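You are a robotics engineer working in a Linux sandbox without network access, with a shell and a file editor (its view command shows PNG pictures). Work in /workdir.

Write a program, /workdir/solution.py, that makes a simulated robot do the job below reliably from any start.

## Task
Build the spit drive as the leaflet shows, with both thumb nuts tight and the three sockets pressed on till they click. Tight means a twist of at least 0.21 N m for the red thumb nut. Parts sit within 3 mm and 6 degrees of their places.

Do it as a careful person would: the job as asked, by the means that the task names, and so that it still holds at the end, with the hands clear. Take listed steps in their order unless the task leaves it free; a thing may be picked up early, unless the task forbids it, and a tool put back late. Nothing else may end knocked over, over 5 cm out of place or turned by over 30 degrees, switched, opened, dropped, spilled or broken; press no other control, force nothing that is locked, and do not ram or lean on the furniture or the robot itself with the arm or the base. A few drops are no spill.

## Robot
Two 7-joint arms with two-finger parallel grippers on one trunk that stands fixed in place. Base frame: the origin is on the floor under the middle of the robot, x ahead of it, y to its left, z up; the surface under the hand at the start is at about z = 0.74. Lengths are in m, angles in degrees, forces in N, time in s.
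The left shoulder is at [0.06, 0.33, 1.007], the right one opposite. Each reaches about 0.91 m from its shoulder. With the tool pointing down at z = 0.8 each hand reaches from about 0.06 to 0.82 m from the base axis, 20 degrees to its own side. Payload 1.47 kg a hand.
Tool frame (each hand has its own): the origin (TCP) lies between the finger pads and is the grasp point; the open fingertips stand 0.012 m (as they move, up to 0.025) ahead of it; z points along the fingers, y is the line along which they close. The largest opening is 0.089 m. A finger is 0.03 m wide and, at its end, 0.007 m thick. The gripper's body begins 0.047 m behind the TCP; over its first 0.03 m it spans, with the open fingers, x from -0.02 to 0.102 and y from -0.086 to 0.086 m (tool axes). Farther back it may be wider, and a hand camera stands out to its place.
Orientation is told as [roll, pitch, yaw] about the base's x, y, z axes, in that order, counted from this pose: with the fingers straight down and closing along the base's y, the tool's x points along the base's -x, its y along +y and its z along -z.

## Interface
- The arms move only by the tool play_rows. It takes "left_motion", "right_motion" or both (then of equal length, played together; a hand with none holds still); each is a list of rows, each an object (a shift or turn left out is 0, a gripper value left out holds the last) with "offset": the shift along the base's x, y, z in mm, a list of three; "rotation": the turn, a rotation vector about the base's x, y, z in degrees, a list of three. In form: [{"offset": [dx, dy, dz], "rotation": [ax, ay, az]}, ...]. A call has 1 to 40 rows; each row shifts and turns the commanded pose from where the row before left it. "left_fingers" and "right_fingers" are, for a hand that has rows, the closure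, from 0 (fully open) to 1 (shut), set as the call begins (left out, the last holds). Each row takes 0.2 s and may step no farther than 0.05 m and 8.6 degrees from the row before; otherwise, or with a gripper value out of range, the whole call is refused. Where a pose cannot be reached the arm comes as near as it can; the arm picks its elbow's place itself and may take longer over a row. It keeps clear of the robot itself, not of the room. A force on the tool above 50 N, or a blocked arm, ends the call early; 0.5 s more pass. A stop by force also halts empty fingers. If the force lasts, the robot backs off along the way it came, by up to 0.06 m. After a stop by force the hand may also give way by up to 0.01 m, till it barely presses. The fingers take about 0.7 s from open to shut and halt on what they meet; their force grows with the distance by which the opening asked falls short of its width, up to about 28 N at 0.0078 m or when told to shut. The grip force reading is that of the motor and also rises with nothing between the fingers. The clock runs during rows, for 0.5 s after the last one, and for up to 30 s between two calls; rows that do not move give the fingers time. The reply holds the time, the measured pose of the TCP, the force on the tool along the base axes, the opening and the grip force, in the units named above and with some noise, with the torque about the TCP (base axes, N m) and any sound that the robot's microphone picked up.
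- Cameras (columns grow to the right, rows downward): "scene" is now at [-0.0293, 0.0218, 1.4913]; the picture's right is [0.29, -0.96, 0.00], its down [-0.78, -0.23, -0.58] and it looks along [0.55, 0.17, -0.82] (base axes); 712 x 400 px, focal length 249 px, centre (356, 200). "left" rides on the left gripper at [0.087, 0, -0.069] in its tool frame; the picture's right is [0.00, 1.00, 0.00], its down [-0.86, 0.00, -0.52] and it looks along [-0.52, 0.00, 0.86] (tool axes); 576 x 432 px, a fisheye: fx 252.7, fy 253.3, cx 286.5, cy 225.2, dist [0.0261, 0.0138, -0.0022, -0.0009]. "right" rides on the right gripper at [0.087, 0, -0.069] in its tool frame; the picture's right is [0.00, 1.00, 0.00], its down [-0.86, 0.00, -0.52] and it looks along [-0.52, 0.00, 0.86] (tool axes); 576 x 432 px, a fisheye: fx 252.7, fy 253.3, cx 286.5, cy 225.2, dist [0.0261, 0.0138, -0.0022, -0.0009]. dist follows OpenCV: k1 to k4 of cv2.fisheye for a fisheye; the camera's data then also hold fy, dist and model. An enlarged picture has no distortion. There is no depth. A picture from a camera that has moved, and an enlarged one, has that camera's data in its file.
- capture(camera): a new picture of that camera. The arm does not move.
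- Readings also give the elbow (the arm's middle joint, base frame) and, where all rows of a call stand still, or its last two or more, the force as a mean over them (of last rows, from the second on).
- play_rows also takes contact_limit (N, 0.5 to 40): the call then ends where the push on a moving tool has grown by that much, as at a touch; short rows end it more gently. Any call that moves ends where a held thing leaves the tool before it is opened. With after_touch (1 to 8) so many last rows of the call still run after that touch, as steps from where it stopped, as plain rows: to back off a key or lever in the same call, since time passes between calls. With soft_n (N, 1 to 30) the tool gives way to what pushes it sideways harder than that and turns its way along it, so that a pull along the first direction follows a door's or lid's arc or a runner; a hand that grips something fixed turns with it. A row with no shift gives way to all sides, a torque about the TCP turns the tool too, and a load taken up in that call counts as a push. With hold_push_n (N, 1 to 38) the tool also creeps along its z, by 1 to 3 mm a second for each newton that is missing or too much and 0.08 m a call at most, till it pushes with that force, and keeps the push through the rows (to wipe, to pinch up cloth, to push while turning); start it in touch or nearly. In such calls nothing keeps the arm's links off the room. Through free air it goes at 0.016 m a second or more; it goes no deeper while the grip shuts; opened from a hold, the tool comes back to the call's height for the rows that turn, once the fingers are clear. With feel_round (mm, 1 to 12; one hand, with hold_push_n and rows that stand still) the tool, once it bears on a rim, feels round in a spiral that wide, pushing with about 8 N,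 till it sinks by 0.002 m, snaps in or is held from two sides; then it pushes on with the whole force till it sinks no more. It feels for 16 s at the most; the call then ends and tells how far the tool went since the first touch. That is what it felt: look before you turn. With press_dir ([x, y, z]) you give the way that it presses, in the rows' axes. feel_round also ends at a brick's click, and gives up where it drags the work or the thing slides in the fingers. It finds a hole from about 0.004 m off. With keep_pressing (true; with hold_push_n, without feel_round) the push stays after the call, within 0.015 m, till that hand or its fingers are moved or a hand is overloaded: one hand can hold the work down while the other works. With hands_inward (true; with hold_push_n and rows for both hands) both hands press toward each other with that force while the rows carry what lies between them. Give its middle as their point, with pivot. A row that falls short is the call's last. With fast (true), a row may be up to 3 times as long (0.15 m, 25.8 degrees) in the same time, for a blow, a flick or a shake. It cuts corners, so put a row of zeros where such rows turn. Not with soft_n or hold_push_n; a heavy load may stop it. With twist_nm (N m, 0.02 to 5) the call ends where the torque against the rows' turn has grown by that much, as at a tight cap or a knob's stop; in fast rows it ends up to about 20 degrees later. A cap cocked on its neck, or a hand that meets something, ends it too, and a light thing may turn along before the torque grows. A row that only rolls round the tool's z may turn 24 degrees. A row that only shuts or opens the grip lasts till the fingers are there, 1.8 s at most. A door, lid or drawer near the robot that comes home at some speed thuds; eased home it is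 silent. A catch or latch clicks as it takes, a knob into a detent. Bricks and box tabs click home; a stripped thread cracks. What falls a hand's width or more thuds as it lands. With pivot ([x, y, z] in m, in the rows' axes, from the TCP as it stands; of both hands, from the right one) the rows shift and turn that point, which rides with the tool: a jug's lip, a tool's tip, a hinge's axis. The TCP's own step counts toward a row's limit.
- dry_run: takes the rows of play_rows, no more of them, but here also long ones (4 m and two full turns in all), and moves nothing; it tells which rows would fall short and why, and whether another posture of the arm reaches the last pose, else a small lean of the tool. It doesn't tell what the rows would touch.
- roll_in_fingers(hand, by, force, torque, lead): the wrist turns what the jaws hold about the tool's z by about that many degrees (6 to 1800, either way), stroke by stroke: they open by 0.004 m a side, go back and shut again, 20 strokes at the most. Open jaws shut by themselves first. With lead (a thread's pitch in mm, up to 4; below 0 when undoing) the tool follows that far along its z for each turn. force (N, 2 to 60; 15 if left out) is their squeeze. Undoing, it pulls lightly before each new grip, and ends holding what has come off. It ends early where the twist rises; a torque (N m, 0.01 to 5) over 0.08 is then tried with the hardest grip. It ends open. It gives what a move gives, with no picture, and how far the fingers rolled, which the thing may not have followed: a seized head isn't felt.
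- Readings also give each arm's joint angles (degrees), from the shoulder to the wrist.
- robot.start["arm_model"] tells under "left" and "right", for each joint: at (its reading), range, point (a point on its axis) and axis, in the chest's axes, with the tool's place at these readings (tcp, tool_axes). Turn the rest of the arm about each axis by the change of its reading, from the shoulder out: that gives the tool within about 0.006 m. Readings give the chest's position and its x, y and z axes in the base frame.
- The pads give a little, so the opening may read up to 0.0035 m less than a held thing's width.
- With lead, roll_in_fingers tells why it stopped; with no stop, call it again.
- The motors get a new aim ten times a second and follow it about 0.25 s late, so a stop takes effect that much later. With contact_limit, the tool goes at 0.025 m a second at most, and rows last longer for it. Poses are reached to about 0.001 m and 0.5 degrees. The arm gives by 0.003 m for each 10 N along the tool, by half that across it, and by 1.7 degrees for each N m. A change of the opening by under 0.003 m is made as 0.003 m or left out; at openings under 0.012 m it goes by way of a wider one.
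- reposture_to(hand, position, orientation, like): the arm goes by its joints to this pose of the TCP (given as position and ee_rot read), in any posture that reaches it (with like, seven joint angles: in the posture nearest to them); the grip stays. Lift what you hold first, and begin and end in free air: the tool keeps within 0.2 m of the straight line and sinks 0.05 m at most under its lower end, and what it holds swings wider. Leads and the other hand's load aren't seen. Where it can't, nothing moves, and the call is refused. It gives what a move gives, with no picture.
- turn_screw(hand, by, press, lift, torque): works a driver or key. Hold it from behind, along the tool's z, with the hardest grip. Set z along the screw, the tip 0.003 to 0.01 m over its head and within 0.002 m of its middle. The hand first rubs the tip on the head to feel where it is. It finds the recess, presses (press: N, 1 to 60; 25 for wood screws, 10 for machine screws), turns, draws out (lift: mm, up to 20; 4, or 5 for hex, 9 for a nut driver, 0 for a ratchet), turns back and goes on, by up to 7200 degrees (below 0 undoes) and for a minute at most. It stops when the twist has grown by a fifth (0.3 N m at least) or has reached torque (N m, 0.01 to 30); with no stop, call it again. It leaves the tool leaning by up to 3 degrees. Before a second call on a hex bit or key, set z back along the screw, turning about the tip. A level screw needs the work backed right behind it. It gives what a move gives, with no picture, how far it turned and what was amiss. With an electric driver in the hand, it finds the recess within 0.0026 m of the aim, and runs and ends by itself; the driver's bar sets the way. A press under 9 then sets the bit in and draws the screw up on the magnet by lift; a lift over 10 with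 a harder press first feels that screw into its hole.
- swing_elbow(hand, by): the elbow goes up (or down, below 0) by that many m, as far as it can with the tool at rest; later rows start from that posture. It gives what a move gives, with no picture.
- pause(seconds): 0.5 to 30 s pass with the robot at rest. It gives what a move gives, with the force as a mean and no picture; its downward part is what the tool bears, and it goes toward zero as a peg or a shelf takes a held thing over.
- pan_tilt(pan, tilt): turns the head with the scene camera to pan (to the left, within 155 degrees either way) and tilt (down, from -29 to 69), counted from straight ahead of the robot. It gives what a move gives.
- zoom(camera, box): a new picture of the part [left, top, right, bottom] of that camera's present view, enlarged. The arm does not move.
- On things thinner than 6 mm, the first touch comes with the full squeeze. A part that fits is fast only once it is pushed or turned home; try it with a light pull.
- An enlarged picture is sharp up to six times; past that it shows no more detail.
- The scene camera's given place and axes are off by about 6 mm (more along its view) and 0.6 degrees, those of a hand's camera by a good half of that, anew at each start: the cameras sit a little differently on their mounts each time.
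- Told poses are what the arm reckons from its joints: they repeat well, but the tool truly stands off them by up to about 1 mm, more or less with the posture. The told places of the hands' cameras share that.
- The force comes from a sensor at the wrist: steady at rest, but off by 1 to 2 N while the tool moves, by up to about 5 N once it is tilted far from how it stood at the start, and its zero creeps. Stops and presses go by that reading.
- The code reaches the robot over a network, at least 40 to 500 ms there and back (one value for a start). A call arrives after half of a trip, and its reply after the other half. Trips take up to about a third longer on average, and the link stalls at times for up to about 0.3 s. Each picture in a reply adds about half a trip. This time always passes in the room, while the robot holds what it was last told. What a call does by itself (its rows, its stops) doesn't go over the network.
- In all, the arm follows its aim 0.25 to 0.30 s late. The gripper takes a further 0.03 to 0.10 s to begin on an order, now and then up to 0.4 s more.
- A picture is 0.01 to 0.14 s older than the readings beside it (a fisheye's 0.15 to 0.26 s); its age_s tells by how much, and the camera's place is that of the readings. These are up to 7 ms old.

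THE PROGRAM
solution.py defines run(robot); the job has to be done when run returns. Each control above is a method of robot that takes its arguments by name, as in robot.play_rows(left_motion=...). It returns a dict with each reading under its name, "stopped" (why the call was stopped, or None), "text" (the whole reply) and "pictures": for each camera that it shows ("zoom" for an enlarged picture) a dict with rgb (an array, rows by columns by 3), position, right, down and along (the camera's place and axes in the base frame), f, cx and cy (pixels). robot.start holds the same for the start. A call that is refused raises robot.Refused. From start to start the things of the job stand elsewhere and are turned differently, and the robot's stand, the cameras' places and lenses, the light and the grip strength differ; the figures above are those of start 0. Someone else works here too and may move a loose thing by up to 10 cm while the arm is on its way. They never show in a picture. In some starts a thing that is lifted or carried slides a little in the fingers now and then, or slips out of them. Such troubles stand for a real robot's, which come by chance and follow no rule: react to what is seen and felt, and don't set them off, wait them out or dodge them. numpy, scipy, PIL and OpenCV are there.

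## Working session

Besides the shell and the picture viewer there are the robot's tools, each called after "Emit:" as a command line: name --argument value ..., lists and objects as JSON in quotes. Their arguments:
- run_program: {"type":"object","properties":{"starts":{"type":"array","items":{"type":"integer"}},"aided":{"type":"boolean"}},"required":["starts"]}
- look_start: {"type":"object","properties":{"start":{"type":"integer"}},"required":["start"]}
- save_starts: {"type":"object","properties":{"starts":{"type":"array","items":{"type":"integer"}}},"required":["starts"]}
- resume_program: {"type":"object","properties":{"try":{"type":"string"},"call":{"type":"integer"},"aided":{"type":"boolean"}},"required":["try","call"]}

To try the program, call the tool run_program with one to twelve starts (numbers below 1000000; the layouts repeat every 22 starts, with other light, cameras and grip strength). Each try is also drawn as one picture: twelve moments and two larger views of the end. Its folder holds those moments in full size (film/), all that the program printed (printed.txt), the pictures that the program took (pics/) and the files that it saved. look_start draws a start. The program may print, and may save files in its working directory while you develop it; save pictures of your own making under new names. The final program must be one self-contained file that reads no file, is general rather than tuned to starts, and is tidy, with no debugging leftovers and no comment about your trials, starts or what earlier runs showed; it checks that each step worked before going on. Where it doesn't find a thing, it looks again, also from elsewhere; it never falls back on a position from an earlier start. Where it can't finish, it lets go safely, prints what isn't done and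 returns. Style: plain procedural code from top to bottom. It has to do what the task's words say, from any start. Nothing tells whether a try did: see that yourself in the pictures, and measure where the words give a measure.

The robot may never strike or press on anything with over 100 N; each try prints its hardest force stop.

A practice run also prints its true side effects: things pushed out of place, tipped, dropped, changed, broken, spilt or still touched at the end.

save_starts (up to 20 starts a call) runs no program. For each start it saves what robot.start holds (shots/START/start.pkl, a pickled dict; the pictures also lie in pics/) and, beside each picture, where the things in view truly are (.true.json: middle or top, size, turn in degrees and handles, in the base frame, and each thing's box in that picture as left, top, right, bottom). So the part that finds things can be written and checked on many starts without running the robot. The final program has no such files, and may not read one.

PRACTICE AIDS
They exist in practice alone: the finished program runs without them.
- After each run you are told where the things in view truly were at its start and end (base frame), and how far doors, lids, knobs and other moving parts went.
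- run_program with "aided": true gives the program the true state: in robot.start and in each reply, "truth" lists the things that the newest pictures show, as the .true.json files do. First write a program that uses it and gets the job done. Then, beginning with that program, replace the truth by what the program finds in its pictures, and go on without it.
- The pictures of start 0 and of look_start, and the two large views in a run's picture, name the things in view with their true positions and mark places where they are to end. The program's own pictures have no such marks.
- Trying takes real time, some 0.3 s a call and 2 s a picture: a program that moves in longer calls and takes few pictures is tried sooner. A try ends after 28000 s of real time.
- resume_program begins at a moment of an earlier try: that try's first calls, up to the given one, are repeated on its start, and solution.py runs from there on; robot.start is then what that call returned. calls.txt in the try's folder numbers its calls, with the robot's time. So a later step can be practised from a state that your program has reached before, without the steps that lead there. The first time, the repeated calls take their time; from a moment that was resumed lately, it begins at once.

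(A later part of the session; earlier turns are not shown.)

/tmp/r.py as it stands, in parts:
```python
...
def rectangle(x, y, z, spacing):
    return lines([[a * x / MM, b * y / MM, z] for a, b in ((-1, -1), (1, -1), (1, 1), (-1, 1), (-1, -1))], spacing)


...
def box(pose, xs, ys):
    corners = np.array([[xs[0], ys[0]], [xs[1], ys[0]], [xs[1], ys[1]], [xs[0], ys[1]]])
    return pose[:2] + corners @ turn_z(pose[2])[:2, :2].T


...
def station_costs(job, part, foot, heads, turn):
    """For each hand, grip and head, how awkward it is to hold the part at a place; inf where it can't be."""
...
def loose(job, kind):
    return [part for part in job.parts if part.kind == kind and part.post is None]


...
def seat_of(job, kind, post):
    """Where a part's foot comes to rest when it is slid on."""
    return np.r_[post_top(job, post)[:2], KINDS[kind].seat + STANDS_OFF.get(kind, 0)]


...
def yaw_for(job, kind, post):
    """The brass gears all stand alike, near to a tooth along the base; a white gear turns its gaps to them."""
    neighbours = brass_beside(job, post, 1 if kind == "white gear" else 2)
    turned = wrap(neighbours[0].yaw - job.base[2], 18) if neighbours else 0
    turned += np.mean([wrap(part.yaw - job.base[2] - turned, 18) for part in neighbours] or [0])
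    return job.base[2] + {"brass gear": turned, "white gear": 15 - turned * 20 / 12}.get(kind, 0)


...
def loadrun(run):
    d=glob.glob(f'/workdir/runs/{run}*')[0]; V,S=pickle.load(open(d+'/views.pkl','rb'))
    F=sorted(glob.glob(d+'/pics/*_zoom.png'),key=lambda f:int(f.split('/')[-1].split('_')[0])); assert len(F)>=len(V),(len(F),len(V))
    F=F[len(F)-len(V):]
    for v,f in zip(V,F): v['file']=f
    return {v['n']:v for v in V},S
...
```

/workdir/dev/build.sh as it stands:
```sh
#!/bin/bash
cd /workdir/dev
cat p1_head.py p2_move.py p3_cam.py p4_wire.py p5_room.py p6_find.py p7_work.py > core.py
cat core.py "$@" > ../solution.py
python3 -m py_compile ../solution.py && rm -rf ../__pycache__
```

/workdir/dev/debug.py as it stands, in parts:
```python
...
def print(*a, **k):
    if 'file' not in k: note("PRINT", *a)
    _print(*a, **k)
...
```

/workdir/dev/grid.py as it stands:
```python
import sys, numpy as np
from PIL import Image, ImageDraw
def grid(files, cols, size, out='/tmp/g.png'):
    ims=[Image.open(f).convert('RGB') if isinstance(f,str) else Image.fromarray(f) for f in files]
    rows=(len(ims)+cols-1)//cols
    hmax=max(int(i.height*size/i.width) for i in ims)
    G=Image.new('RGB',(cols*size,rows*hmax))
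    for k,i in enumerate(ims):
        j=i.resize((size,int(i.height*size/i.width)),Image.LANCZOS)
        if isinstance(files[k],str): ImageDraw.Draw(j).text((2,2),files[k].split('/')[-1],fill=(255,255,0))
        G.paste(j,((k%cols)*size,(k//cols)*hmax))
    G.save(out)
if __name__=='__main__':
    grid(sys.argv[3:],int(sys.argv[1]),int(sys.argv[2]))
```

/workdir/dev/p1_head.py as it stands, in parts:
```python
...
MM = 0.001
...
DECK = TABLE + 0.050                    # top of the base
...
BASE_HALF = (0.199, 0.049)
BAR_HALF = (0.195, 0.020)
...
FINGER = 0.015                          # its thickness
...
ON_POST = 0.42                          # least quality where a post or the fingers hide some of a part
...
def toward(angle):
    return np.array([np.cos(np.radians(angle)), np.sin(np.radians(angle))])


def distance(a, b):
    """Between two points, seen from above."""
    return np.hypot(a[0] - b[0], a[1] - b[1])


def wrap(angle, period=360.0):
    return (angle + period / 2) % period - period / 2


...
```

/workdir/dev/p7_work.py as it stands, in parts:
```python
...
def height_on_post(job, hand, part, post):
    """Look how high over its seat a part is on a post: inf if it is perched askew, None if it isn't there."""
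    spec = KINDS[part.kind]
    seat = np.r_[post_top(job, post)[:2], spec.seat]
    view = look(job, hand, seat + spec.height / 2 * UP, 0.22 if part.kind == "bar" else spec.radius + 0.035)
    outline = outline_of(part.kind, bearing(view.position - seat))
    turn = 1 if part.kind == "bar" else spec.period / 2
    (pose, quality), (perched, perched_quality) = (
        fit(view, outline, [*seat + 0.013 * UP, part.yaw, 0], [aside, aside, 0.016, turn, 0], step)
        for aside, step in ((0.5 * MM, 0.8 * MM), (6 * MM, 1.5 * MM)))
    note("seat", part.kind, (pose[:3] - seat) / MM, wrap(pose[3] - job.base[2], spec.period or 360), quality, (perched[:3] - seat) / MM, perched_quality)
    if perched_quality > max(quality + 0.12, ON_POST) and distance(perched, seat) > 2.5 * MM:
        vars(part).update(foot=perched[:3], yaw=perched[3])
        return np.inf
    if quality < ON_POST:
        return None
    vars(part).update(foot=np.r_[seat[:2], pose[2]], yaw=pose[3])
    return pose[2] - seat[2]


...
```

```bash
cd /workdir; sed -n 291,520p dev/p7_work.py; cat dev/debug.py; cat dev/lg.sh; cat dev/lg.py
```

```text
    if height is None:
        forget(job, part)
    elif height < STANDS_OFF.get(part.kind, 0) + 4 * MM:
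        part.post, part.fast = post, part.kind not in STANDS_OFF


def look_for(job, kind):
    """Look for missing parts of a kind: on the posts that count as free, then all over the table."""
    for post in free_posts(job, kind):
        seat = seat_of(job, kind, post)
        if missing(job, kind) and all(distance(part.foot, seat) > 0.01 for part in loose(job, kind)):
            part = new_part(kind, seat, yaw_for(job, kind, post))
            hand = hand_over(job, seat, 0.06)
            job.parts.append(part)
            check_post(job, hand, part, post)
    if kind == "bar" and missing(job, kind):
        park(job)
        find_bar(job)
    search(job, kind)


def next_part(job, kind):
    """A loose part of a kind and the post for it: one that is stuck on a post, or else the leftmost of each."""
    if not loose(job, kind):
        raise Trouble(f"no loose {kind} is to be seen")
    for part in loose(job, kind):
        for post in free_posts(job, kind):
            if distance(part.foot, post_top(job, post)) < 0.01:
                return part, post
    return (max(loose(job, kind), key=lambda part: part.foot[1]),
            max(free_posts(job, kind), key=lambda post: post_top(job, post)[1]))


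def way_out(job, bar):
    """The least shift and turn that give the fingers room beside the bar, and the bar room to rise."""
    heights = widened(height_map(job, [part for part in job.parts if part is not bar]), 6 * MM)
    outline = np.vstack([rectangle(*BAR_HALF, 0, 6), rectangle(0.016, BAR_HALF[1] + 0.021, 0, 6)])
    back = np.r_[toward(wrap(job.base[2] + 90 - 180, 180) + 180), 0]
    for pull, turn in sorted(grid_of(np.arange(0, 25, 3), np.arange(-8, 9)), key=lambda way: way[0] + 1.8 * abs(way[1])):
        if height_at(heights, placed(outline, bar.yaw + turn, bar.foot + pull * MM * back)).max() < REST + 6 * MM:
            return pull * MM * back, turn
    return np.zeros(3), 0


def draw_out(job, bar):
    """Where the bar lies too near the base's deck, reach in at a slant and draw it back along its rest."""
    hand = min(HANDS, key=lambda hand: distance(job.shoulder[hand], bar.foot))
    out = outward(job, hand, bar.foot)
    travel(job, hand, np.r_[bar.foot[:2], HOVER, out + wrap(bar.yaw - out, 180), 0], opening=0.06, rest=2)
    measure(job, hand, bar)
    shift, turn = way_out(job, bar)
    note("way out", shift / MM, turn)
    if not shift.any() and not turn:
        return
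    head, opening = out + wrap(bar.yaw - out, 180), KINDS["bar"].width + PLAY
    roll = SLANT * np.sign((job.base[:2] - bar.foot[:2]) @ toward(head + 90))
    _, across, pointing = tool_axes(head, 0, roll).T
    across *= np.sign(across[2])
    middle = bar.foot + KINDS["bar"].height / 2 * UP
    edge = box(job.base, (-1, 1), (-BASE_HALF[1], BASE_HALF[1])).reshape(2, 2, 2)
    room = min((np.r_[np.interp(middle[1], *side[side[:, 1].argsort()].T[::-1]), middle[1], DECK - 3 * MM] - middle) @ across
               for side in edge) - 2.5 * MM - BAR_HALF[1] - FINGER
    play = np.clip(room / 2, 1.5 * MM, PLAY / 2)
    grip = np.r_[middle + (play - PLAY / 2) * across + (7 * MM - tip_depth(opening)) * pointing, head, 0, roll]
    withdraw = np.r_[-0.06 * pointing, 0, 0, 0]
    note("slant", room / MM, play / MM, grip)
    stopped = move(job, hand, grip + withdraw, opening=opening, contact_limit=TOUCH)
    stopped = stopped or move(job, hand, grip + withdraw / 5, contact_limit=TOUCH) or move(job, hand, grip, contact_limit=TOUCH)
    if not stopped:
        set_fingers(job, hand, 0)
        grip += np.r_[shift, turn, 0, 0]
        move(job, hand, grip + np.r_[-shift + 2 * MM * UP, -turn, 0, 0], grip + np.r_[2 * MM * UP, 0, 0, 0], grip,
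             turn=1.0, contact_limit=3 * TOUCH)
        set_fingers(job, hand, opening)
        bar.foot, bar.yaw = bar.foot + shift, bar.yaw + turn
    move(job, hand, grip + withdraw, step=0.015)
    move(job, hand, hovering(grip[:5]))
    if stopped:
        raise Trouble("something is in the fingers' way to the bar")


def put_on(job, hand, post, head):
    """Set the held part on its post, let go and see that it is home."""
    part = job.held.part
    kind, seat = part.kind, seat_of(job, part.kind, post)
    top = {"bar": POST_TOPS[0], "socket": DECK + KINDS["brass gear"].height}.get(kind, POST_TOPS[post])
    for _ in range(3):
        measure_grip(job, hand)
        goal = pose_for(job, seat, yaw_for(job, kind, post), head)
        if goal is None:
            raise Trouble(f"the {kind} has turned too far in the fingers")
        if slide_on(job, hand, kind, goal, top - seat[2]):
            break
        rise(job, hand)
        check_grip(job, hand)
    else:
        raise Trouble(f"the {kind} does not go down over its post")
    let_go(job, hand)
    check_post(job, hand, part, post)
    if part.post is None:
        raise Trouble(f"the {kind} does not sit right on its post")


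def move_part(job, kind, turn):
    """Take a loose part to its post, or nearer to it where no hand does well at both places."""
    part, post = next_part(job, kind)
    if kind == "bar" and part.foot[2] < DECK:
        draw_out(job, part)
    seat, yaw = seat_of(job, kind, post), yaw_for(job, kind, post)
    plan = plan_move(job, part, seat, yaw, turn)
    if plan.cost > 50 and kind != "bar":
        relay = plan_relay(job, part, seat, yaw, turn)
        plan = relay if relay.cost + 25 < plan.cost else plan
    if plan.cost == np.inf:
        raise Trouble(f"no hand can take the {kind} to its place")
    hand = plan.hand
    travel(job, hand, hovering(plan.take), opening=0.06, rest=2)
    measure(job, hand, part)
    plan = plan_move(job, part, plan.goal, plan.yaw, turn, [hand])
    if plan.cost == np.inf:
        raise Trouble(f"there is no room to take the {kind}")
    note("plan", kind, post, hand, plan.take, plan.put, plan.cost, "" if plan.goal is seat else "RELAY")
    take(job, part, plan)
    travel(job, hand, hovering(plan.put), rest=2)
    check_grip(job, hand)
    if plan.goal is seat:
        put_on(job, hand, post, plan.put[3])
    else:
        measure_grip(job, hand)
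        set_down(job, hand, [plan.goal])


def get_clear(job):
    """After trouble: bring the hand up, and put down what it holds."""
    hand = job.busy
    if not hand:
        return
    if job.held and not grips(job, hand, job.held.part.kind):
        job.held = None
    pose = pose_of(job, hand)
    if not job.held and job.reading[hand + "_finger_force"] > 8 and opening_of(job, hand) > 0.005:
        set_fingers(job, hand, opening_of(job, hand) + PLAY)
    rise(job, hand)
    if job.held and job.held.part.kind == "bar":
        set_down(job, hand, [np.r_[job.rest[:2], REST] - (back, 0, 0) for back in (0, 0.02)])
    elif job.held:
        set_down(job, hand, sorted(free_places(job, job.held.part), key=lambda place: distance(place, pose))[::7])


def undone(job):
    """The kinds that are not all in place and fast, in the leaflet's order."""
    return [kind for kind, spec in KINDS.items()
            if sum(part.kind == kind and part.post is not None and part.fast for part in job.parts) < len(spec.posts)]


def work_on(job, kind, failures):
    """Do the next thing that a kind of part needs; after failures the hand comes from other sides."""
    placed_parts = [part for part in job.parts if part.kind == kind and part.post is not None and not part.fast]
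    if placed_parts:
        (tighten if kind == "thumb nut" else press_home)(job, placed_parts[0])
        return
    if missing(job, kind):
        look_for(job, kind)
    if kind == "white gear" and failures > 1 and loose(job, kind):
        check_teeth(job, next_part(job, kind)[1])
    if undone(job)[:1] == [kind] and free_posts(job, kind):
        move_part(job, kind, (0, 50, -50, 100, -100)[failures % 5])


def assemble(job):
    """Work through the steps in their order, trying again after trouble."""
    failures = dict.fromkeys(KINDS, 0)
    while undone(job):
        kind = undone(job)[0]
        try:
            get_clear(job)
            work_on(job, kind, failures[kind])
        except (Trouble, job.robot.Refused) as trouble:
            failures[kind] += 1
            if failures[kind] > 11:
                raise
            print(f"{trouble}; trying again")


def wind_up(job):
    """Leave the hands empty and clear of the work."""
    try:
        get_clear(job)
        park(job)
    except (Trouble, job.robot.Refused):
        if job.held:
            lower(job, job.busy, raised(pose_of(job, job.busy), -0.16))
            let_go(job, job.busy)


def new_job(robot):
    job = SimpleNamespace(robot=robot, reading=dict(robot.start), lens=dict(robot.start["pictures"]), mount={}, shoulder={},
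                          camera_error={camera: np.zeros(6) for camera in HANDS + ("scene",)},
                          bases={}, parts=[], ground=[], held=None, busy=None)
    for hand in HANDS:
        axes, lens = measured_axes(job, hand), job.lens[hand]
        job.mount[hand] = (axes.T @ (lens["position"] - job.reading[hand + "_position"]), axes.T @ camera_axes(lens))
        job.shoulder[hand] = np.add(job.reading["chest position"], robot.start["arm_model"][hand]["point"][1])
    return job


def survey(job):
    """Find the fixtures with the head camera, then the loose parts with the hands' cameras."""
    for hand in HANDS:
        call(job, "reposture_to", hand=hand, position=PARKED[hand][:3].tolist(),
             orientation=[0, 0, float(wrap(PARKED[hand][3] - 180))], like=PARKED_JOINTS)
    find_fixtures(job)
    for hand in ("right", "left"):
        calibrate(job, hand)
        for ahead, aside in ((0.08, 0.12), (0.06, 0.42), (-0.16, 0.3)):
            scan(job, hand, ahead, SIDE[hand] * aside)


def run(robot):
    job = new_job(robot)
    try:
        survey(job)
        assemble(job)
    except (Trouble, robot.Refused) as trouble:
        print(f"Giving up: {trouble}.")
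    wind_up(job)
    print("Not done: " + ", ".join(undone(job)) if undone(job) else "The spit drive is built.")


# ======== dev only
import pickle, time, traceback
np.set_printoptions(precision=3, suppress=True, linewidth=200)
LOG = open("log.txt", "w"); JOB = [None]; VIEWS = []; T0 = time.time(); TRUTH = {}
NAME = {"large brass gear": "brass gear", "small white gear": "white gear", "spacer sleeve": "sleeve", "red thumb nut": "thumb nut", "black spit socket": "socket", "blue bearing bar": "bar"}
COUNT = [0]
def fmt(a):
    if isinstance(a, (float, np.floating)): return f"{a:.2f}"
    return str(a)
def note(*a):
    print(f"#{COUNT[0]} {JOB[0].reading['clock']:.0f}s", *map(fmt, a), file=LOG, flush=True)
_print = print
def print(*a, **k):
    if 'file' not in k: note("PRINT", *a)
    _print(*a, **k)
_call = call
def call(job, control, **arguments):
    JOB[0] = job; COUNT[0] += 1
    try: r = _call(job, control, **arguments)
    except job.robot.Refused as e:
        COUNT[0] -= 1; note("  REFUSED", control, e); raise
    if control not in ("zoom", "capture", "pan_tilt"):
        h = arguments.get("hand") or ("left" if "left_motion" in arguments else "right")
        opts = {k: (round(v, 2) if isinstance(v, float) else v) for k, v in arguments.items() if "motion" not in k and k not in ("position", "orientation", "like", "press_dir")}
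        p = pose_of(job, h); extra = [l for l in r["text"].split("\n") if l.startswith(("heard", "stopped"))]
        note("   .", control[:4], h[0], len(arguments.get(h + "_motion", [])), opts, np.round(p * [1000, 1000, 1000, 1, 1], 1), "F", job.reading[h + "_force"], "w", job.reading[h + "_opening"], "J", np.round(job.reading[h + "_joint angles"]).astype(int), [e[:110] for e in extra] or "")
    return r
_look = look
def look(job, camera, point, radius):
    v = _look(job, camera, point, radius)
    VIEWS.append(dict(n=COUNT[0], camera=camera, error=job.camera_error[camera].copy(), pose=None if camera == "scene" else pose_of(job, camera), truth=job.reading.get("truth"),
                      base=getattr(job, "base", None), held=job.held and dict(kind=job.held.part.kind, offset=job.held.offset, yaw=job.held.yaw, tilt=job.held.tilt)))
    return v
def state(job):
    return {k: v for k, v in vars(job).items() if k not in ("robot", "lens", "reading")}
_move_part = move_part
def move_part(job, kind, turn):
    STATES[COUNT[0]] = pickle.dumps(state(job))
    note("== move_part", kind, turn)
    return _move_part(job, kind, turn)
STATES = {}
_notice = notice
def notice(job, view):
    _notice(job, view)
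    note("  parts", " ".join(f"{p.kind[:2]}({p.foot[0]*1000:.0f},{p.foot[1]*1000:.0f},{p.quality:.2f})" for p in job.parts if p.post is None))
_run = run
def run(robot):
    try: _run(robot)
    except Exception: note("EXC", traceback.format_exc()); _print(traceback.format_exc()[-300:])
    note("END real", time.time() - T0)
    pickle.dump((VIEWS, STATES), open("views.pkl", "wb"))
#!/bin/bash
# short log of a run
for d in /workdir/runs/$1*; do echo "--- $d"; grep -v "   \. \|  parts\|== move" $d/log.txt | python3 /workdir/dev/lg.py $2; done
import sys,re
full=len(sys.argv)>1
for l in sys.stdin:
    l=l.rstrip(); w=l.split(); nums=[float(x) for x in re.findall(r'-?\d+\.\d*(?:e[-+]\d+)?',l)]
    tag=w[2] if len(w)>2 and l[0]=='#' else ''
    if not full:
        if tag=='plan' and 'RELAY' not in l and nums[-1]<45 and abs(nums[4])<20: continue
        if tag=='grip' and sum(x*x for x in nums[:3])**.5<2.0 and abs(nums[4])<2.2 and abs(nums[3])<3.5 and nums[5]>0.42: continue
        if tag=='touch' and abs(nums[0])<1.5: continue
        if tag=='snap' and 'True' in l: continue
        if tag=='seat' and nums[-1]>0.53 and (abs(nums[2])<2.5 or 'nut' in l and abs(nums[2]-7.3)<2) and not ('brass' in l and abs(nums[3])>2): continue
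    print(re.sub(' +',' ',l)[:200])
```

```bash
cd /workdir/dev; python3 - <<'EOF'
s=open('p7_work.py').read()
s=s.replace('''    if perched_quality > max(quality + 0.12, ON_POST) and distance(perched, seat) > 2.5 * MM:
''','''    if perched_quality > (quality + 0.12 if quality > ON_POST else ON_POST) and distance(perched, seat) > 2.5 * MM:
''')
s=s.replace('''rectangle(0.016, BAR_HALF[1] + 0.021, 0, 6)])
    back = np.r_[toward(wrap(job.base[2] + 90 - 180, 180) + 180), 0]
''','''rectangle(0.016, BAR_HALF[1] + 0.023, 0, 6)])
    back = np.r_[toward(job.base[2] + 90), 0]
''')
old=s[s.index("    edge = box(job.base, (-1, 1)"):s.index("    play = np.clip(room / 2")]
new='''    gap = (bar.foot[:2] - job.base[:2]) @ toward(job.base[2] + 90) - BASE_HALF[1] - BAR_HALF[1]
    room = gap + (DECK - middle[2] - 3 * MM) * across[2] - FINGER - 2.5 * MM
'''
s=s.replace(old,new)
open('p7_work.py','w').write(s)
EOF
cat > lg.py <<'EOF'
import sys,re
full=len(sys.argv)>1
for l in sys.stdin:
    l=l.rstrip(); w=l.split(); nums=[float(x) for x in re.findall(r'-?\d+\.\d*(?:e[-+]\d+)?',l)]
    tag=w[2] if len(w)>2 and l[0]=='#' else ''
    if not full:
        if tag=='plan' and 'RELAY' not in l and nums[-1]<45 and abs(nums[4])<20: continue
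        if tag=='grip' and sum(x*x for x in nums[:3])**.5<2.0 and abs(nums[4])<2.2 and abs(nums[3])<3.5 and nums[5]>0.42: continue
        if tag=='touch' and abs(nums[0])<1.5: continue
        if tag=='base' and nums[-1]>0.35: continue
        if tag=='calib' and w[4]=='6' and int(w[6])>0.8*int(w[5]): continue
        if tag=='measure' and sum(x*x for x in nums[:3])**.5<(15 if 'bar' in l else 4) and nums[-1]>(0.42 if 'brass' in l else 0.6): continue
        if tag=='way' and not any(nums[:3]) and w[-1]=='0': continue
        if tag=='press' and 'True' in l and abs(nums[0]-5)<2 and abs(nums[1])<2.5: continue
        if tag=='seat' and nums[4]>0.5 and (abs(nums[2])<2.5 or 'nut' in l and abs(nums[2]-7.3)<2 or 'socket' in l and abs(nums[2]-5)<2.5) and not ('brass' in l and abs(nums[3])>2): continue
    print(re.sub(' +',' ',l)[:200])
EOF
./build.sh debug.py
```

```text
(no output)
```

Emit:
run_program --starts '[10,12]' --aided true

```text
start 10: the program ran to its end; ended at 414 s after 214 calls; force stops 0; side effects: none; picture: runs/019_start10/film.png
truly, at the start (base frame, m): large brass gear middle [0.509, 0.282, 0.763], turned 159.0 degrees; large brass gear middle [0.661, 0.379, 0.763], turned -144.0 degrees; large brass gear middle [0.682, 0.071, 0.763], turned -112.0 degrees; small white gear middle [0.637, -0.301, 0.752], turned -125.0 degrees; spacer sleeve middle [0.543, 0.38, 0.753], turned -3.0 degrees; small white gear middle [0.39, -0.284, 0.752], turned -11.0 degrees; spacer sleeve middle [0.409, 0.371, 0.753], turned -117.0 degrees; blue bearing bar middle [0.49, -0.028, 0.758], turned -99.0 degrees; red thumb nut middle [0.667, -0.47, 0.749], turned 129.0 degrees; red thumb nut middle [0.667, -0.173, 0.749], turned -44.0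 degrees; black spit socket middle [0.543, -0.34, 0.756], turned 177.0 degrees; black spit socket middle [0.543, -0.273, 0.756], turned -109.0 degrees; black spit socket middle [0.752, -0.385, 0.756], turned -116.0 degrees; bar rest middle [0.49, -0.028, 0.747], turned -99.0 degrees
truly, at the end (base frame, m): large brass gear middle [0.575, 0.01, 0.813], turned 142.0 degrees; large brass gear middle [0.575, 0.123, 0.813], turned -163.0 degrees; large brass gear middle [0.575, -0.103, 0.813], turned -128.0 degrees; small white gear middle [0.575, -0.047, 0.802], turned -131.0 degrees; spacer sleeve middle [0.576, 0.188, 0.803], turned -101.0 degrees; small white gear middle [0.575, 0.066, 0.802], turned 17.0 degrees; spacer sleeve middle [0.575, -0.168, 0.803], turned 156.0 degrees; blue bearing bar middle [0.47, -0.027, 0.758], turned -98.0 degrees; red thumb nut middle [0.667, -0.47, 0.749], turned 129.0 degrees; red thumb nut middle [0.667, -0.173, 0.749], turned -44.0 degrees; black spit socket middle [0.543, -0.34, 0.756], turned 177.0 degrees; black spit socket middle [0.543, -0.273, 0.756], turned -109.0 degrees; black spit socket middle [0.752, -0.385, 0.756], turned -116.0 degrees
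no hand can take the bar to its place; trying again
no hand can take the bar to its place; trying again
no hand can take the bar to its place; trying again
no hand can take the bar to its place; trying again
no hand can take the bar to its place; trying again
no hand can take the bar to its place; trying again
no hand can take the bar to its place; trying again
no hand can take the bar to its place; trying again
no hand can take the bar to its place; trying again
no hand can take the bar to its place; trying again
no hand can take the bar to its place; trying again
Giving up: no hand can take the bar to its place.
Not done: bar, thumb nut, socket

start 12: the program ran to its end; ended at 1442 s after 711 calls; force stops 0; side effects: none; picture: runs/019_start12/film.png
truly, at the start (base frame, m): large brass gear middle [0.618, 0.482, 0.763], turned 68.0 degrees; large brass gear middle [0.71, 0.186, 0.763], turned 34.0 degrees; large brass gear middle [0.596, 0.323, 0.763], turned 111.0 degrees; small white gear middle [0.768, 0.032, 0.752], turned -116.0 degrees; spacer sleeve middle [0.734, 0.32, 0.753], turned 82.0 degrees; small white gear middle [0.67, -0.347, 0.752], turned -31.0 degrees; spacer sleeve middle [0.525, 0.024, 0.753], turned 100.0 degrees; blue bearing bar middle [0.454, -0.077, 0.758], turned -90.0 degrees; red thumb nut middle [0.702, -0.178, 0.749], turned -93.0 degrees; red thumb nut middle [0.492, -0.335, 0.749], turned 60.0 degrees; black spit socket middle [0.51, -0.394, 0.756], turned 2.0 degrees; black spit socket middle [0.553, -0.487, 0.756], turned 34.0 degrees; black spit socket middle [0.854, -0.274, 0.756], turned 105.0 degrees; bar rest middle [0.454, -0.077, 0.747], turned -90.0 degrees
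truly, at the end (base frame, m): large brass gear middle [0.625, 0.123, 0.813], turned 35.0 degrees; large brass gear middle [0.625, -0.103, 0.813], turned 145.0 degrees; large brass gear middle [0.625, 0.01, 0.813], turned 91.0 degrees; small white gear middle [0.625, 0.066, 0.802], turned -104.0 degrees; spacer sleeve middle [0.625, 0.188, 0.803], turned 25.0 degrees; small white gear middle [0.625, -0.046, 0.802], turned -16.0 degrees; spacer sleeve middle [0.625, -0.168, 0.803], turned 157.0 degrees; blue bearing bar middle [0.625, 0.01, 0.82], turned -90.0 degrees; red thumb nut middle [0.625, 0.188, 0.833], turned -34.0 degrees; red thumb nut middle [0.625, -0.168, 0.833], turned 63.0 degrees; black spit socket middle [0.625, 0.01, 0.845], turned 1.0 degrees; black spit socket middle [0.553, -0.487, 0.756], turned 34.0 degrees; black spit socket middle [0.626, 0.123, 0.845], turned 90.0 degrees
the socket does not click home; trying again
the socket does not click home; trying again
the socket does not click home; trying again
the socket does not click home; trying again
the socket does not click home; trying again
the socket does not click home; trying again
the socket does not click home; trying again
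the socket does not click home; trying again
the socket does not click home; trying again
the socket slipped out of the fingers; trying again
the socket does not click home; trying again
Giving up: the socket does not click home.
Not done: socket
```

```bash
cd /workdir; dev/lg.sh 019 | cut -c1-180 | head -90
```

```text
--- /workdir/runs/019_start10
#44 82s calib left 6 21 16 [ 0.471 3.227 4.734 -2.036 -11.257 2.86 ] [575.631 8.218 89.852]
#65 127s touch 18.40
#66 128s help 0 5.30
#79 150s grip brass gear [ 0.956 -1.687 1.238] 0.36 0.00 0.81 [0.808 0.816 0.816]
#88 167s seat brass gear [-0.2 -0.2 -0.4] -2.50 0.86 [-0.188 -0.188 -0.406] 0.86
#104 198s seat brass gear [-0.5 -0.2 -1.3] -2.08 0.87 [-0.562 -0.187 -1.437] 0.87
#114 222s grip white gear [-1.012 -1.575 -0.788] -0.20 0.00 0.55 [0.552 0.571 0.571]
#141 269s seat white gear [1.3 0. 2.8] -11.48 0.72 [1.312 0. 2.781] 0.71
#157 303s touch 33.29
#158 305s help 0 16.79
#183 356s way out [-18. -0.028 0. ] 1
#183 356s slant 5.28 2.64 [ 0.485 -0.028 0.773 81. 0. -12. ]
#191 374s PRINT no hand can take the bar to its place; trying again
#193 376s PRINT no hand can take the bar to its place; trying again
#195 379s PRINT no hand can take the bar to its place; trying again
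#197 382s PRINT no hand can take the bar to its place; trying again
#199 386s PRINT no hand can take the bar to its place; trying again
#201 389s PRINT no hand can take the bar to its place; trying again
#203 392s PRINT no hand can take the bar to its place; trying again
#205 395s PRINT no hand can take the bar to its place; trying again
#207 398s PRINT no hand can take the bar to its place; trying again
#209 401s PRINT no hand can take the bar to its place; trying again
#211 404s PRINT no hand can take the bar to its place; trying again
#213 408s PRINT Giving up: no hand can take the bar to its place.
#214 414s PRINT Not done: bar, thumb nut, socket
#214 414s END real 438.88
--- /workdir/runs/019_start12
#99 154s grip brass gear [3.042 0.675 0.273] 2.06 -13.95 0.68 [0.346 0.682 0.704]
#167 268s touch 36.70
#168 269s help 0 21.50
#191 305s touch 46.10
#192 306s help 0 41.10
#193 308s touch 35.40
#194 309s help 0 21.90
#195 311s touch -2.00
#223 356s plan thumb nut 6 right [ 0.702 -0.178 0.77 -6. 0. ] [ 0.52 0.12 0.77 42. 0. ] 3.45 RELAY
#300 759s plan socket 5 right [ 0.855 -0.273 0.778 8.426 30. ] [ 0.626 0.124 0.868 -6.11 30. ] 36.10
#307 772s grip socket [-0.394 1.406 1.913] 0.90 0.00 0.77 [0.768 0.768 0.723]
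#310 777s touch 8.01
#311 779s help 0 8.01
#312 789s help 1 1.61
#313 790s touch 1.61
#316 793s seat socket [ 1.4 -1.2 1.6] 1.91 0.48 [ 2.344 -0.75 5.313] 0.79
#320 808s press 4.60 4.00 False [-6.8, 4.1, 20.9]
#326 817s press 4.10 4.00 False [-8.0, 3.9, 20.5]
#332 827s press 3.90 4.00 False [-8.2, 4.4, 20.9]
#335 829s PRINT the socket does not click home; trying again
#346 847s touch 2.50
#347 848s help 0 0.80
#354 861s press 5.30 3.90 False [-6.4, 3.2, 21.0]
#360 870s press 3.60 3.50 False [-5.9, 2.9, 20.0]
#366 880s press 3.20 3.00 False [-5.9, 3.2, 18.7]
#369 882s PRINT the socket does not click home; trying again
#383 903s touch 2.40
#384 904s help 0 1.40
#391 917s press 5.10 3.70 False [-5.6, 0.9, 18.3]
#397 926s press 3.60 3.40 False [-6.1, 3.1, 19.5]
#403 936s press 3.10 3.10 False [-5.0, 3.4, 18.6]
#406 938s PRINT the socket does not click home; trying again
#415 951s grip socket [-1.35 -0.956 -1.181] -0.18 0.00 0.90 [0.902 0.895 0.895]
#418 957s touch 5.20
#419 958s help 0 3.20
#426 971s press 4.80 3.90 False [-5.4, 3.1, 19.0]
#432 981s press 3.60 3.80 False [-5.5, 3.0, 19.8]
#438 990s press 3.40 3.90 False [-7.5, 3.2, 20.2]
#441 993s PRINT the socket does not click home; trying again
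#452 1008s grip socket [-1.237 0.731 -1.406] 0.18 0.00 0.89 [0.886 0.889 0.889]
#456 1015s touch 2.71
#457 1017s help 0 2.01
#458 1034s help 1 0.01
#465 1047s press 3.40 3.70 False [-6.6, 2.5, 20.2]
#471 1056s press 3.10 3.40 False [-6.1, 2.7, 18.7]
#477 1066s press 3.00 3.10 False [-6.0, 2.6, 18.8]
#480 1068s PRINT the socket does not click home; trying again
#497 1090s touch 2.80
#498 1091s help 0 2.40
#499 1098s help 1 0.50
#505 1109s press 4.20 3.80 False [-5.3, 2.3, 18.6]
#511 1118s press 3.40 3.50 False [-6.1, 1.4, 19.8]
#517 1128s press 3.10 3.00 False [-5.2, 2.6, 17.9]
#520 1130s PRINT the socket does not click home; trying again
#534 1150s touch 2.40
#535 1152s help 0 1.90
#542 1164s press 5.70 3.70 False [-5.2, 2.7, 18.5]
#548 1174s press 3.40 3.60 False [-5.8, 3.3, 19.4]
#554 1183s press 3.50 3.60 False [-6.0, 3.2, 19.6]
#557 1186s PRINT the socket does not click home; trying again
#568 1200s grip socket [-2.633 1.181 -1.433] 0.00 2.89 0.84 [0.715 0.844 0.844]
#574 1208s touch 1.85
```

```bash
cd /workdir; grep -n "^#31[0-9] \|^#32[0-6] " runs/019_start12/log.txt | cut -c1-260; grep "press\|#7[01][0-9] " runs/019_start12/log.txt | grep -v "   \. " | tail -8 | cut -c1-200; grep "^#18[3-9] \|^#19[0-3] " runs/019_start10/log.txt | cut -c1-260
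```

```text
345:#310 777s    . play r 1 {'contact_limit': 5} [626.2 124.3 874.1  -7.3  30.2] F [-0.2, -0.2, 0.4] w 0.03 J [ 53  44 -13  77 -22  42  67] ['stopped in row 1 (right hand): the force on the tool changed by as much as was asked; the commanded pose now l']
346:#310 777s touch 8.01
347:#311 779s    . play r 5 {'hold_push_n': 8, 'soft_n': 1} [626.7 124.5 874.1  -7.3  30.6] F [-1.1, -1.2, 7.3] w 0.03 J [ 53  44 -13  77 -22  42  67] 
348:#311 779s help 0 8.01
349:#312 789s    . play r 5 {'hold_push_n': 8, 'feel_round': 4} [628.5 122.1 867.7  -7.   29.4] F [-0.1, -0.2, -0.2] w 0.03 J [ 52  45 -12  77 -21  41  66] ['stopped in row 5 (right hand): it sank and bears again, or is held from two sides; the commanded pose 
350:#312 789s help 1 1.61
351:#313 790s    . play r 1 {'contact_limit': 5} [628.5 122.3 867.7  -7.1  29.5] F [-0.1, -0.1, 0.3] w 0.03 J [ 52  45 -12  77 -22  41  66] ['stopped in row 1 (right hand): the force on the tool changed by as much as was asked; the commanded pose now l']
352:#313 790s touch 1.61
353:#314 791s    . play r 1 {'right_fingers': 0.58} [628.5 122.2 867.6  -7.   29.5] F [0.0, -0.3, -0.1] w 0.04 J [ 52  45 -12  77 -22  41  66] 
354:#315 793s    . play r 4 {} [628.4 122.2 910.6  -7.   29.5] F [0.1, -0.1, -0.2] w 0.04 J [ 52  42 -12  75 -21  46  64] 
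355:#316 793s seat socket [ 1.4 -1.2  1.6] 1.91 0.48 [ 2.344 -0.75   5.313] 0.79
356:#317 798s    . play r 20 {} [ 250.5 -559.6 1050.1  -20.1   -0.1] F [0.0, 0.2, -0.1] w 0.04 J [ 20 -58 -42 132 -35  96   9] 
357:#318 802s    . play l 17 {'left_fingers': 1.0} [625.9 123.9 910.  -20.1  -0.2] F [-0.1, 0.3, 0.2] w 0.00 J [-11  35  42  87 -24  67  14] 
358:#319 804s    . play l 1 {'contact_limit': 5} [625.4 123.4 887.  -20.   -0.2] F [0.0, 0.9, 1.2] w 0.00 J [-11  36  40  89 -25  64  15] ['stopped in row 1 (left hand): the force on the tool changed by as much as was asked; the commanded pose now li']
359:#320 808s    . play l 14 {'contact_limit': 40} [625.8 122.7 886.4 -20.1  -0.1] F [-6.8, 4.1, 20.9] w 0.00 J [-10  36  40  89 -25  64  15] 
360:#320 808s press 4.60 4.00 False [-6.8, 4.1, 20.9]
361:#321 809s    . play l 3 {} [625.4 124.  896.2 -20.   -0.1] F [0.4, 0.3, 0.2] w 0.00 J [-11  35  40  88 -24  65  15] 
362:#322 810s    . play l 3 {'left_fingers': 0.33} [626.3 123.4 910.6 -20.4   0.1] F [0.3, 0.3, 0.6] w 0.06 J [-11  35  41  87 -24  67  14] 
363:#323 810s seat socket [ 1.5 -0.8  4. ] 2.01 0.80 [ 3.188 -1.406  6.063] 0.88
364:#324 812s    . play l 3 {'left_fingers': 1.0} [624.7 124.2 910.3 -19.7  -0.1] F [0.2, 0.2, 0.3] w 0.00 J [-11  34  41  88 -24  67  14] 
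365:#325 814s    . play l 1 {'contact_limit': 5} [625.1 124.2 886.5 -19.7  -0.2] F [0.0, 0.8, 0.9] w 0.00 J [-10  36  40  89 -24  64  15] ['stopped in row 1 (left hand): the force on the tool changed by as much as was asked; the commanded pose now li']
366:#326 817s    . play l 14 {'contact_limit': 40} [625.7 123.8 886.4 -19.8  -0.2] F [-8.0, 3.9, 20.5] w 0.00 J [-10  36  39  89 -24  64  15] 
367:#326 817s press 4.10 4.00 False [-8.0, 3.9, 20.5]
#695 1415s press 5.00 4.10 False [-4.7, 3.4, 17.8]
#701 1424s press 3.60 3.30 False [-4.8, 3.7, 17.7]
#704 1427s seat socket [ 0.9 -0.2  4.6] 0.86 0.96 [ 0.844 -0.188  4.563] 0.96
#707 1434s press 3.00 3.10 False [-5.0, 4.5, 16.2]
#710 1436s seat socket [ 0.3 -0.4  4.4] 0.54 0.95 [ 0.281 -0.375  4.375] 0.95
#710 1436s PRINT Giving up: the socket does not click home.
#711 1442s PRINT Not done: socket
#711 1442s END real 1663.96
#183 356s measure bar [0.875 1.625 0.   ] 0.84
#183 356s   parts ba(489,-30,1.00) th(667,-173,0.79) th(669,-470,0.57) so(754,-385,0.53) so(544,-340,0.56) so(543,-273,0.54)
#183 356s way out [-18.     -0.028   0.   ] 1
#183 356s slant 5.28 2.64 [  0.485  -0.028   0.773  81.      0.    -12.   ]
#184 361s    . play r 2 {'contact_limit': 5, 'right_fingers': 0.44} [472.8 -26.3 831.4  81.    0.1] F [-0.4, -0.3, -0.1] w 0.05 J [ 69  17 -31 126  -1  32 -41] 
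#185 364s    . play r 2 {'contact_limit': 5} [482.7 -27.6 785.1  81.1   0.1] F [-0.1, -0.1, -0.1] w 0.05 J [ 65  24 -27 125   4  25 -44] 
#186 366s    . play r 1 {'contact_limit': 5} [483.8 -28.3 771.9  81.    0.1] F [-0.2, -0.2, -0.1] w 0.05 J [ 64  26 -26 125   5  24 -44] 
#187 367s    . play r 1 {'right_fingers': 1.0} [484.2 -27.6 772.8  81.   -0.3] F [-1.9, -0.9, 3.3] w 0.04 J [ 64  26 -26 125   4  24 -44] 
#188 370s    . play r 3 {'contact_limit': 15} [466.8 -27.8 772.9  82.1  -0. ] F [1.1, 0.2, 0.2] w 0.04 J [ 66  24 -26 128   3  22 -43] 
#189 371s    . play r 1 {'right_fingers': 0.44} [466.3 -28.1 772.5  82.1  -0. ] F [-0.1, -0.3, -0.4] w 0.05 J [ 66  24 -26 128   3  22 -43] 
#190 373s    . play r 5 {} [454.2 -26.  831.5  82.1   0.1] F [0.1, 0.1, -0.4] w 0.05 J [ 70  14 -30 129  -4  31 -38] 
#191 374s    . play r 2 {} [466.9 -28.4 910.2  82.1   0.4] F [0.0, 0.0, -0.5] w 0.05 J [ 63  11 -28 114   7  55 -50] 
#191 374s PRINT no hand can take the bar to its place; trying again
#191 374s == move_part bar 50
#192 376s    . play r 3 {'right_fingers': 0.33} [472.2 -29.  909.2  81.9  -0.4] F [-0.1, 0.0, -0.2] w 0.06 J [ 65  13 -31 113   8  57 -51] 
#193 376s measure bar [-1.562  1.     0.   ] 0.88
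#193 376s   parts th(667,-173,0.73) th(669,-470,0.34) so(754,-385,0.32) so(544,-340,0.34) so(543,-273,0.32) ba(472,-29,1.00)
#193 376s way out [-0. -0.  0.] 0
#193 376s PRINT no hand can take the bar to its place; trying again
#193 376s == move_part bar -50
```

```bash
cd /workdir; grep -h "snap\|hold_push_n': 30\|contact_limit': 40\|contact_limit': 3[0-9]" runs/016_*/log.txt runs/013*/log.txt | cut -c1-250 | head -40; cat dev/off.sh; cat dev/dbg.py
```

```text
#296 802s    . play r 5 {'hold_push_n': 30, 'soft_n': 2} [627.3 122.1 861.3 -11.   29.7] F [-2.7, -1.9, 27.8] w 0.03 J [ 78  61 -55  75  28  45  44] ['heard: snap']
#296 802s snap True -9.80
#313 832s    . play r 5 {'hold_push_n': 30, 'soft_n': 2} [626.7  12.2 867.4 -10.5   0.8] F [-0.6, -1.7, 29.2] w 0.03 J [173 -75 -95  67 -74  91  70] 
#313 832s snap False -1.34
#416 1098s    . play l 5 {'hold_push_n': 30, 'soft_n': 2} [675.6 273.4 865.6  17.8  31. ] F [-2.2, -1.0, 27.8] w 0.03 J [ 32  24 -26 118 -14  12  41] 
#416 1098s snap False -5.60
#422 1112s    . play l 5 {'hold_push_n': 30} [677.5 273.3 881.   -5.2  -0.4] F [-1.2, -1.8, 1.9] w 0.00 J [ 30  39 -34  83  23  66 -13] ['heard: snap', 'stopped in row 5 (left hand): the force on the tool passed its limit at 50 N (the readings are fr
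#442 1149s    . play l 5 {'hold_push_n': 30, 'soft_n': 2} [674.9 160.1 861.  -11.5   1.6] F [-2.6, -1.2, 27.0] w 0.03 J [ 36  41 -29  82  21  61  -8] 
#442 1149s snap False -6.10
#448 1160s    . play l 5 {'hold_push_n': 30} [676.7 159.4 882.1 -15.5   0. ] F [-12.1, 0.1, 26.9] w 0.00 J [ 34  41 -27  77  19  67 -10] ['heard: snap']
#469 1201s    . play r 5 {'hold_push_n': 30, 'soft_n': 2} [676.1  47.2 860.2  24.    9.6] F [-4.7, -3.6, 27.5] w 0.03 J [29 51  5 61 -6 58 11] ['heard: snap']
#469 1201s snap True -9.80
#306 799s    . play l 5 {'hold_push_n': 30, 'soft_n': 2} [674.7 173.6 860.1 -24.    1.7] F [-1.3, 0.2, 26.1] w 0.03 J [ 8 37  8 84 -5 58 -7] 
#306 799s snap False -6.70
#312 808s    . play l 5 {'hold_push_n': 30} [675.2 173.6 881.8 -14.5   0. ] F [-12.6, 4.2, 26.6] w 0.00 J [10 37  6 79 -4 64  2] ['heard: snap']
#333 843s    . play r 5 {'hold_push_n': 30, 'soft_n': 2} [675.   58.7 864.5  22.4  14.4] F [-3.0, -2.7, 26.8] w 0.03 J [30 48  4 68 -8 50 14] 
#333 843s snap False -5.80
#340 862s    . play l 5 {'hold_push_n': 30} [675.7  59.6 885.  -23.4   0.8] F [-9.0, 4.6, 28.6] w 0.00 J [17 46 11 64 -9 70  4] 
#341 864s    . play l 5 {'hold_push_n': 38} [675.3  59.9 880.7 -23.4   0.7] F [-14.8, 7.2, 38.0] w 0.00 J [17 46 11 65 -9 69  4] ['heard: snap']
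#361 897s    . play r 5 {'hold_push_n': 30, 'soft_n': 2} [674.8 -54.6 859.7  34.4   5. ] F [-5.0, -4.4, 27.5] w 0.03 J [ 169  -60 -118   71  -53   72   14] ['heard: snap']
#361 897s snap True -11.09
#271 798s    . play l 5 {'hold_push_n': 30, 'soft_n': 2} [475.3 272.7 858.5  18.7   1. ] F [-1.7, 0.5, 27.9] w 0.03 J [  3  -1   5 138   0  42  27] ['heard: snap']
#271 798s snap 30 -9.20
#294 836s    . play l 5 {'hold_push_n': 30, 'soft_n': 2} [476.  160.  857.9 -12.1   0.9] F [-4.2, 3.2, 29.6] w 0.03 J [ 10   5  13 131  -2  43  12] ['heard: snap']
#294 836s snap 30 -9.60
#311 865s    . play l 5 {'hold_push_n': 30, 'soft_n': 2} [475.4  46.5 858.9 -35.7   0.8] F [-3.1, 2.9, 28.9] w 0.03 J [ 17  14  18 119  -6  47   3] ['heard: snap']
#311 865s snap 30 -9.60
#!/bin/bash
cd /workdir; cat dev/core.py dev/dbg.py $1 > /tmp/r.py; shift; python3 /tmp/r.py "$@"
import sys, json, pickle, glob, time
sys.path.insert(0,'/workdir/dev')
from grid import grid
from PIL import Image
np.set_printoptions(precision=2,suppress=True,linewidth=170)
def loadraw(f):
    c=json.load(open(f[:-4]+'.json'))
    c={k:(np.array(v) if isinstance(v,list) else v) for k,v in c.items()}
    c['rgb']=np.array(Image.open(f).convert('RGB')); return c
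def overlay(view,outline,pose,crop=True,size=400,img=None):
    o=placed(outline,pose[3]); mid=UP*outline[:,2].mean()
    P=(o[:,:3]-mid)@Rotation.from_euler('y',pose[4] if len(pose)>4 else 0,degrees=True).as_matrix().T+mid+pose[:3]
    uv=project(view,P)
    if not crop:
        im=view.rgb.copy() if img is None else img
        for u in uv: cv2.circle(im,tuple(np.round(u).astype(int).tolist()),1,(0,255,255),-1)
        return im
    c=(uv.min(0)+uv.max(0))/2; h=(uv.max(0)-uv.min(0)).max()*0.6; k=size/2/h
    im=cv2.warpAffine(view.rgb,np.float32([[k,0,size/2-k*c[0]],[0,k,size/2-k*c[1]]]),(size,size),flags=cv2.INTER_CUBIC)
    for u in (uv-c)*k+size/2: cv2.circle(im,tuple(np.round(u*8).astype(int).tolist()),10,(0,255,255),-1,cv2.LINE_AA,3)
    return im
def loadrun(run):
    d=glob.glob(f'/workdir/runs/{run}*')[0]; V,S=pickle.load(open(d+'/views.pkl','rb'))
    F=sorted(glob.glob(d+'/pics/*_zoom.png'),key=lambda f:int(f.split('/')[-1].split('_')[0])); assert len(F)>=len(V),(len(F),len(V))
    F=F[len(F)-len(V):]
    for v,f in zip(V,F): v['file']=f
    return {v['n']:v for v in V},S
def viewof(v): return corrected(loadraw(v['file']),v['error'])
```

```bash
cd /workdir; cat > /tmp/a.py <<'EOF'
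def note(*a): print(*a)
V,S=loadrun('019_start10')
print(sorted(S))
st=pickle.loads(S[193]); job=SimpleNamespace(**st)
job.reading={'left_position':[.25,.56,1.05],'right_position':[.47,-.03,.91],'left_ee_rot':[0,0,-160],'right_ee_rot':[0,0,-98],'left_joint angles':[0]*7,'right_joint angles':[0,0,0,0,0,0,-50]}
bar=loose(job,'bar')[0]; print(bar, job.base, job.rest)
for p in job.parts: print(p.kind,p.foot*1000,p.post)
seat=seat_of(job,'bar',3); yaw=yaw_for(job,'bar',3)
for foot,y in ((bar.foot,bar.yaw),(seat,yaw)):
    c=station_costs(job,bar,foot,np.array([y,y+180]),0)
    print(c[:,:12].transpose(0,2,1))
EOF
dev/off.sh /tmp/a.py
```

```text
[50, 70, 88, 104, 123, 141, 162, 180, 191, 193, 195, 197, 199, 201, 203, 205, 207, 209, 211]
namespace(kind='bar', foot=array([ 0.47, -0.03,  0.75]), yaw=np.float64(82.10937014713991), quality=1.0, post=None, fast=False) [ 0.58  0.01 90.09] [ 0.49 -0.03 80.94]
thumb nut [ 666.88 -173.16  740.  ] None
thumb nut [ 669.   -469.81  740.  ] None
socket [ 754.33 -384.56  740.  ] None
socket [ 543.6  -340.18  740.  ] None
socket [ 543.45 -273.06  740.  ] None
brass gear [575.92 121.42 789.1 ] 5
brass gear [575.63   8.22 789.6 ] 3
brass gear [ 575.34 -104.98  788.7 ] 1
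white gear [575.74  65.97 791.4 ] 4
white gear [575.91 -47.23 792.8 ] 2
sleeve [576.09 186.22 790.6 ] 6
sleeve [ 575.17 -169.78  788.1 ] 0
bar [470.57 -27.81 754.  ] None
[[[inf inf inf inf inf inf inf inf inf inf inf inf]
  [inf inf inf inf inf inf inf inf inf inf inf inf]]

 [[inf inf inf inf inf inf inf inf inf inf inf inf]
  [inf inf inf inf inf inf inf inf inf inf inf inf]]]
[[[ 7.89 13.89 13.89  9.89 15.89 15.89 11.89 17.89 17.89 14.39 20.39 20.39]
  [ 3.48  9.48  9.48  5.48 11.48 11.48  7.48 13.48 13.48  9.98 15.98 15.98]]

 [[ 3.4   9.4   9.4   5.4  11.4  11.4   7.4  13.4  13.4   9.9  15.9  15.9 ]
  [ 8.38 14.38 14.38 10.38 16.38 16.38 12.38 18.38 18.38 14.88 20.88 20.88]]]
```

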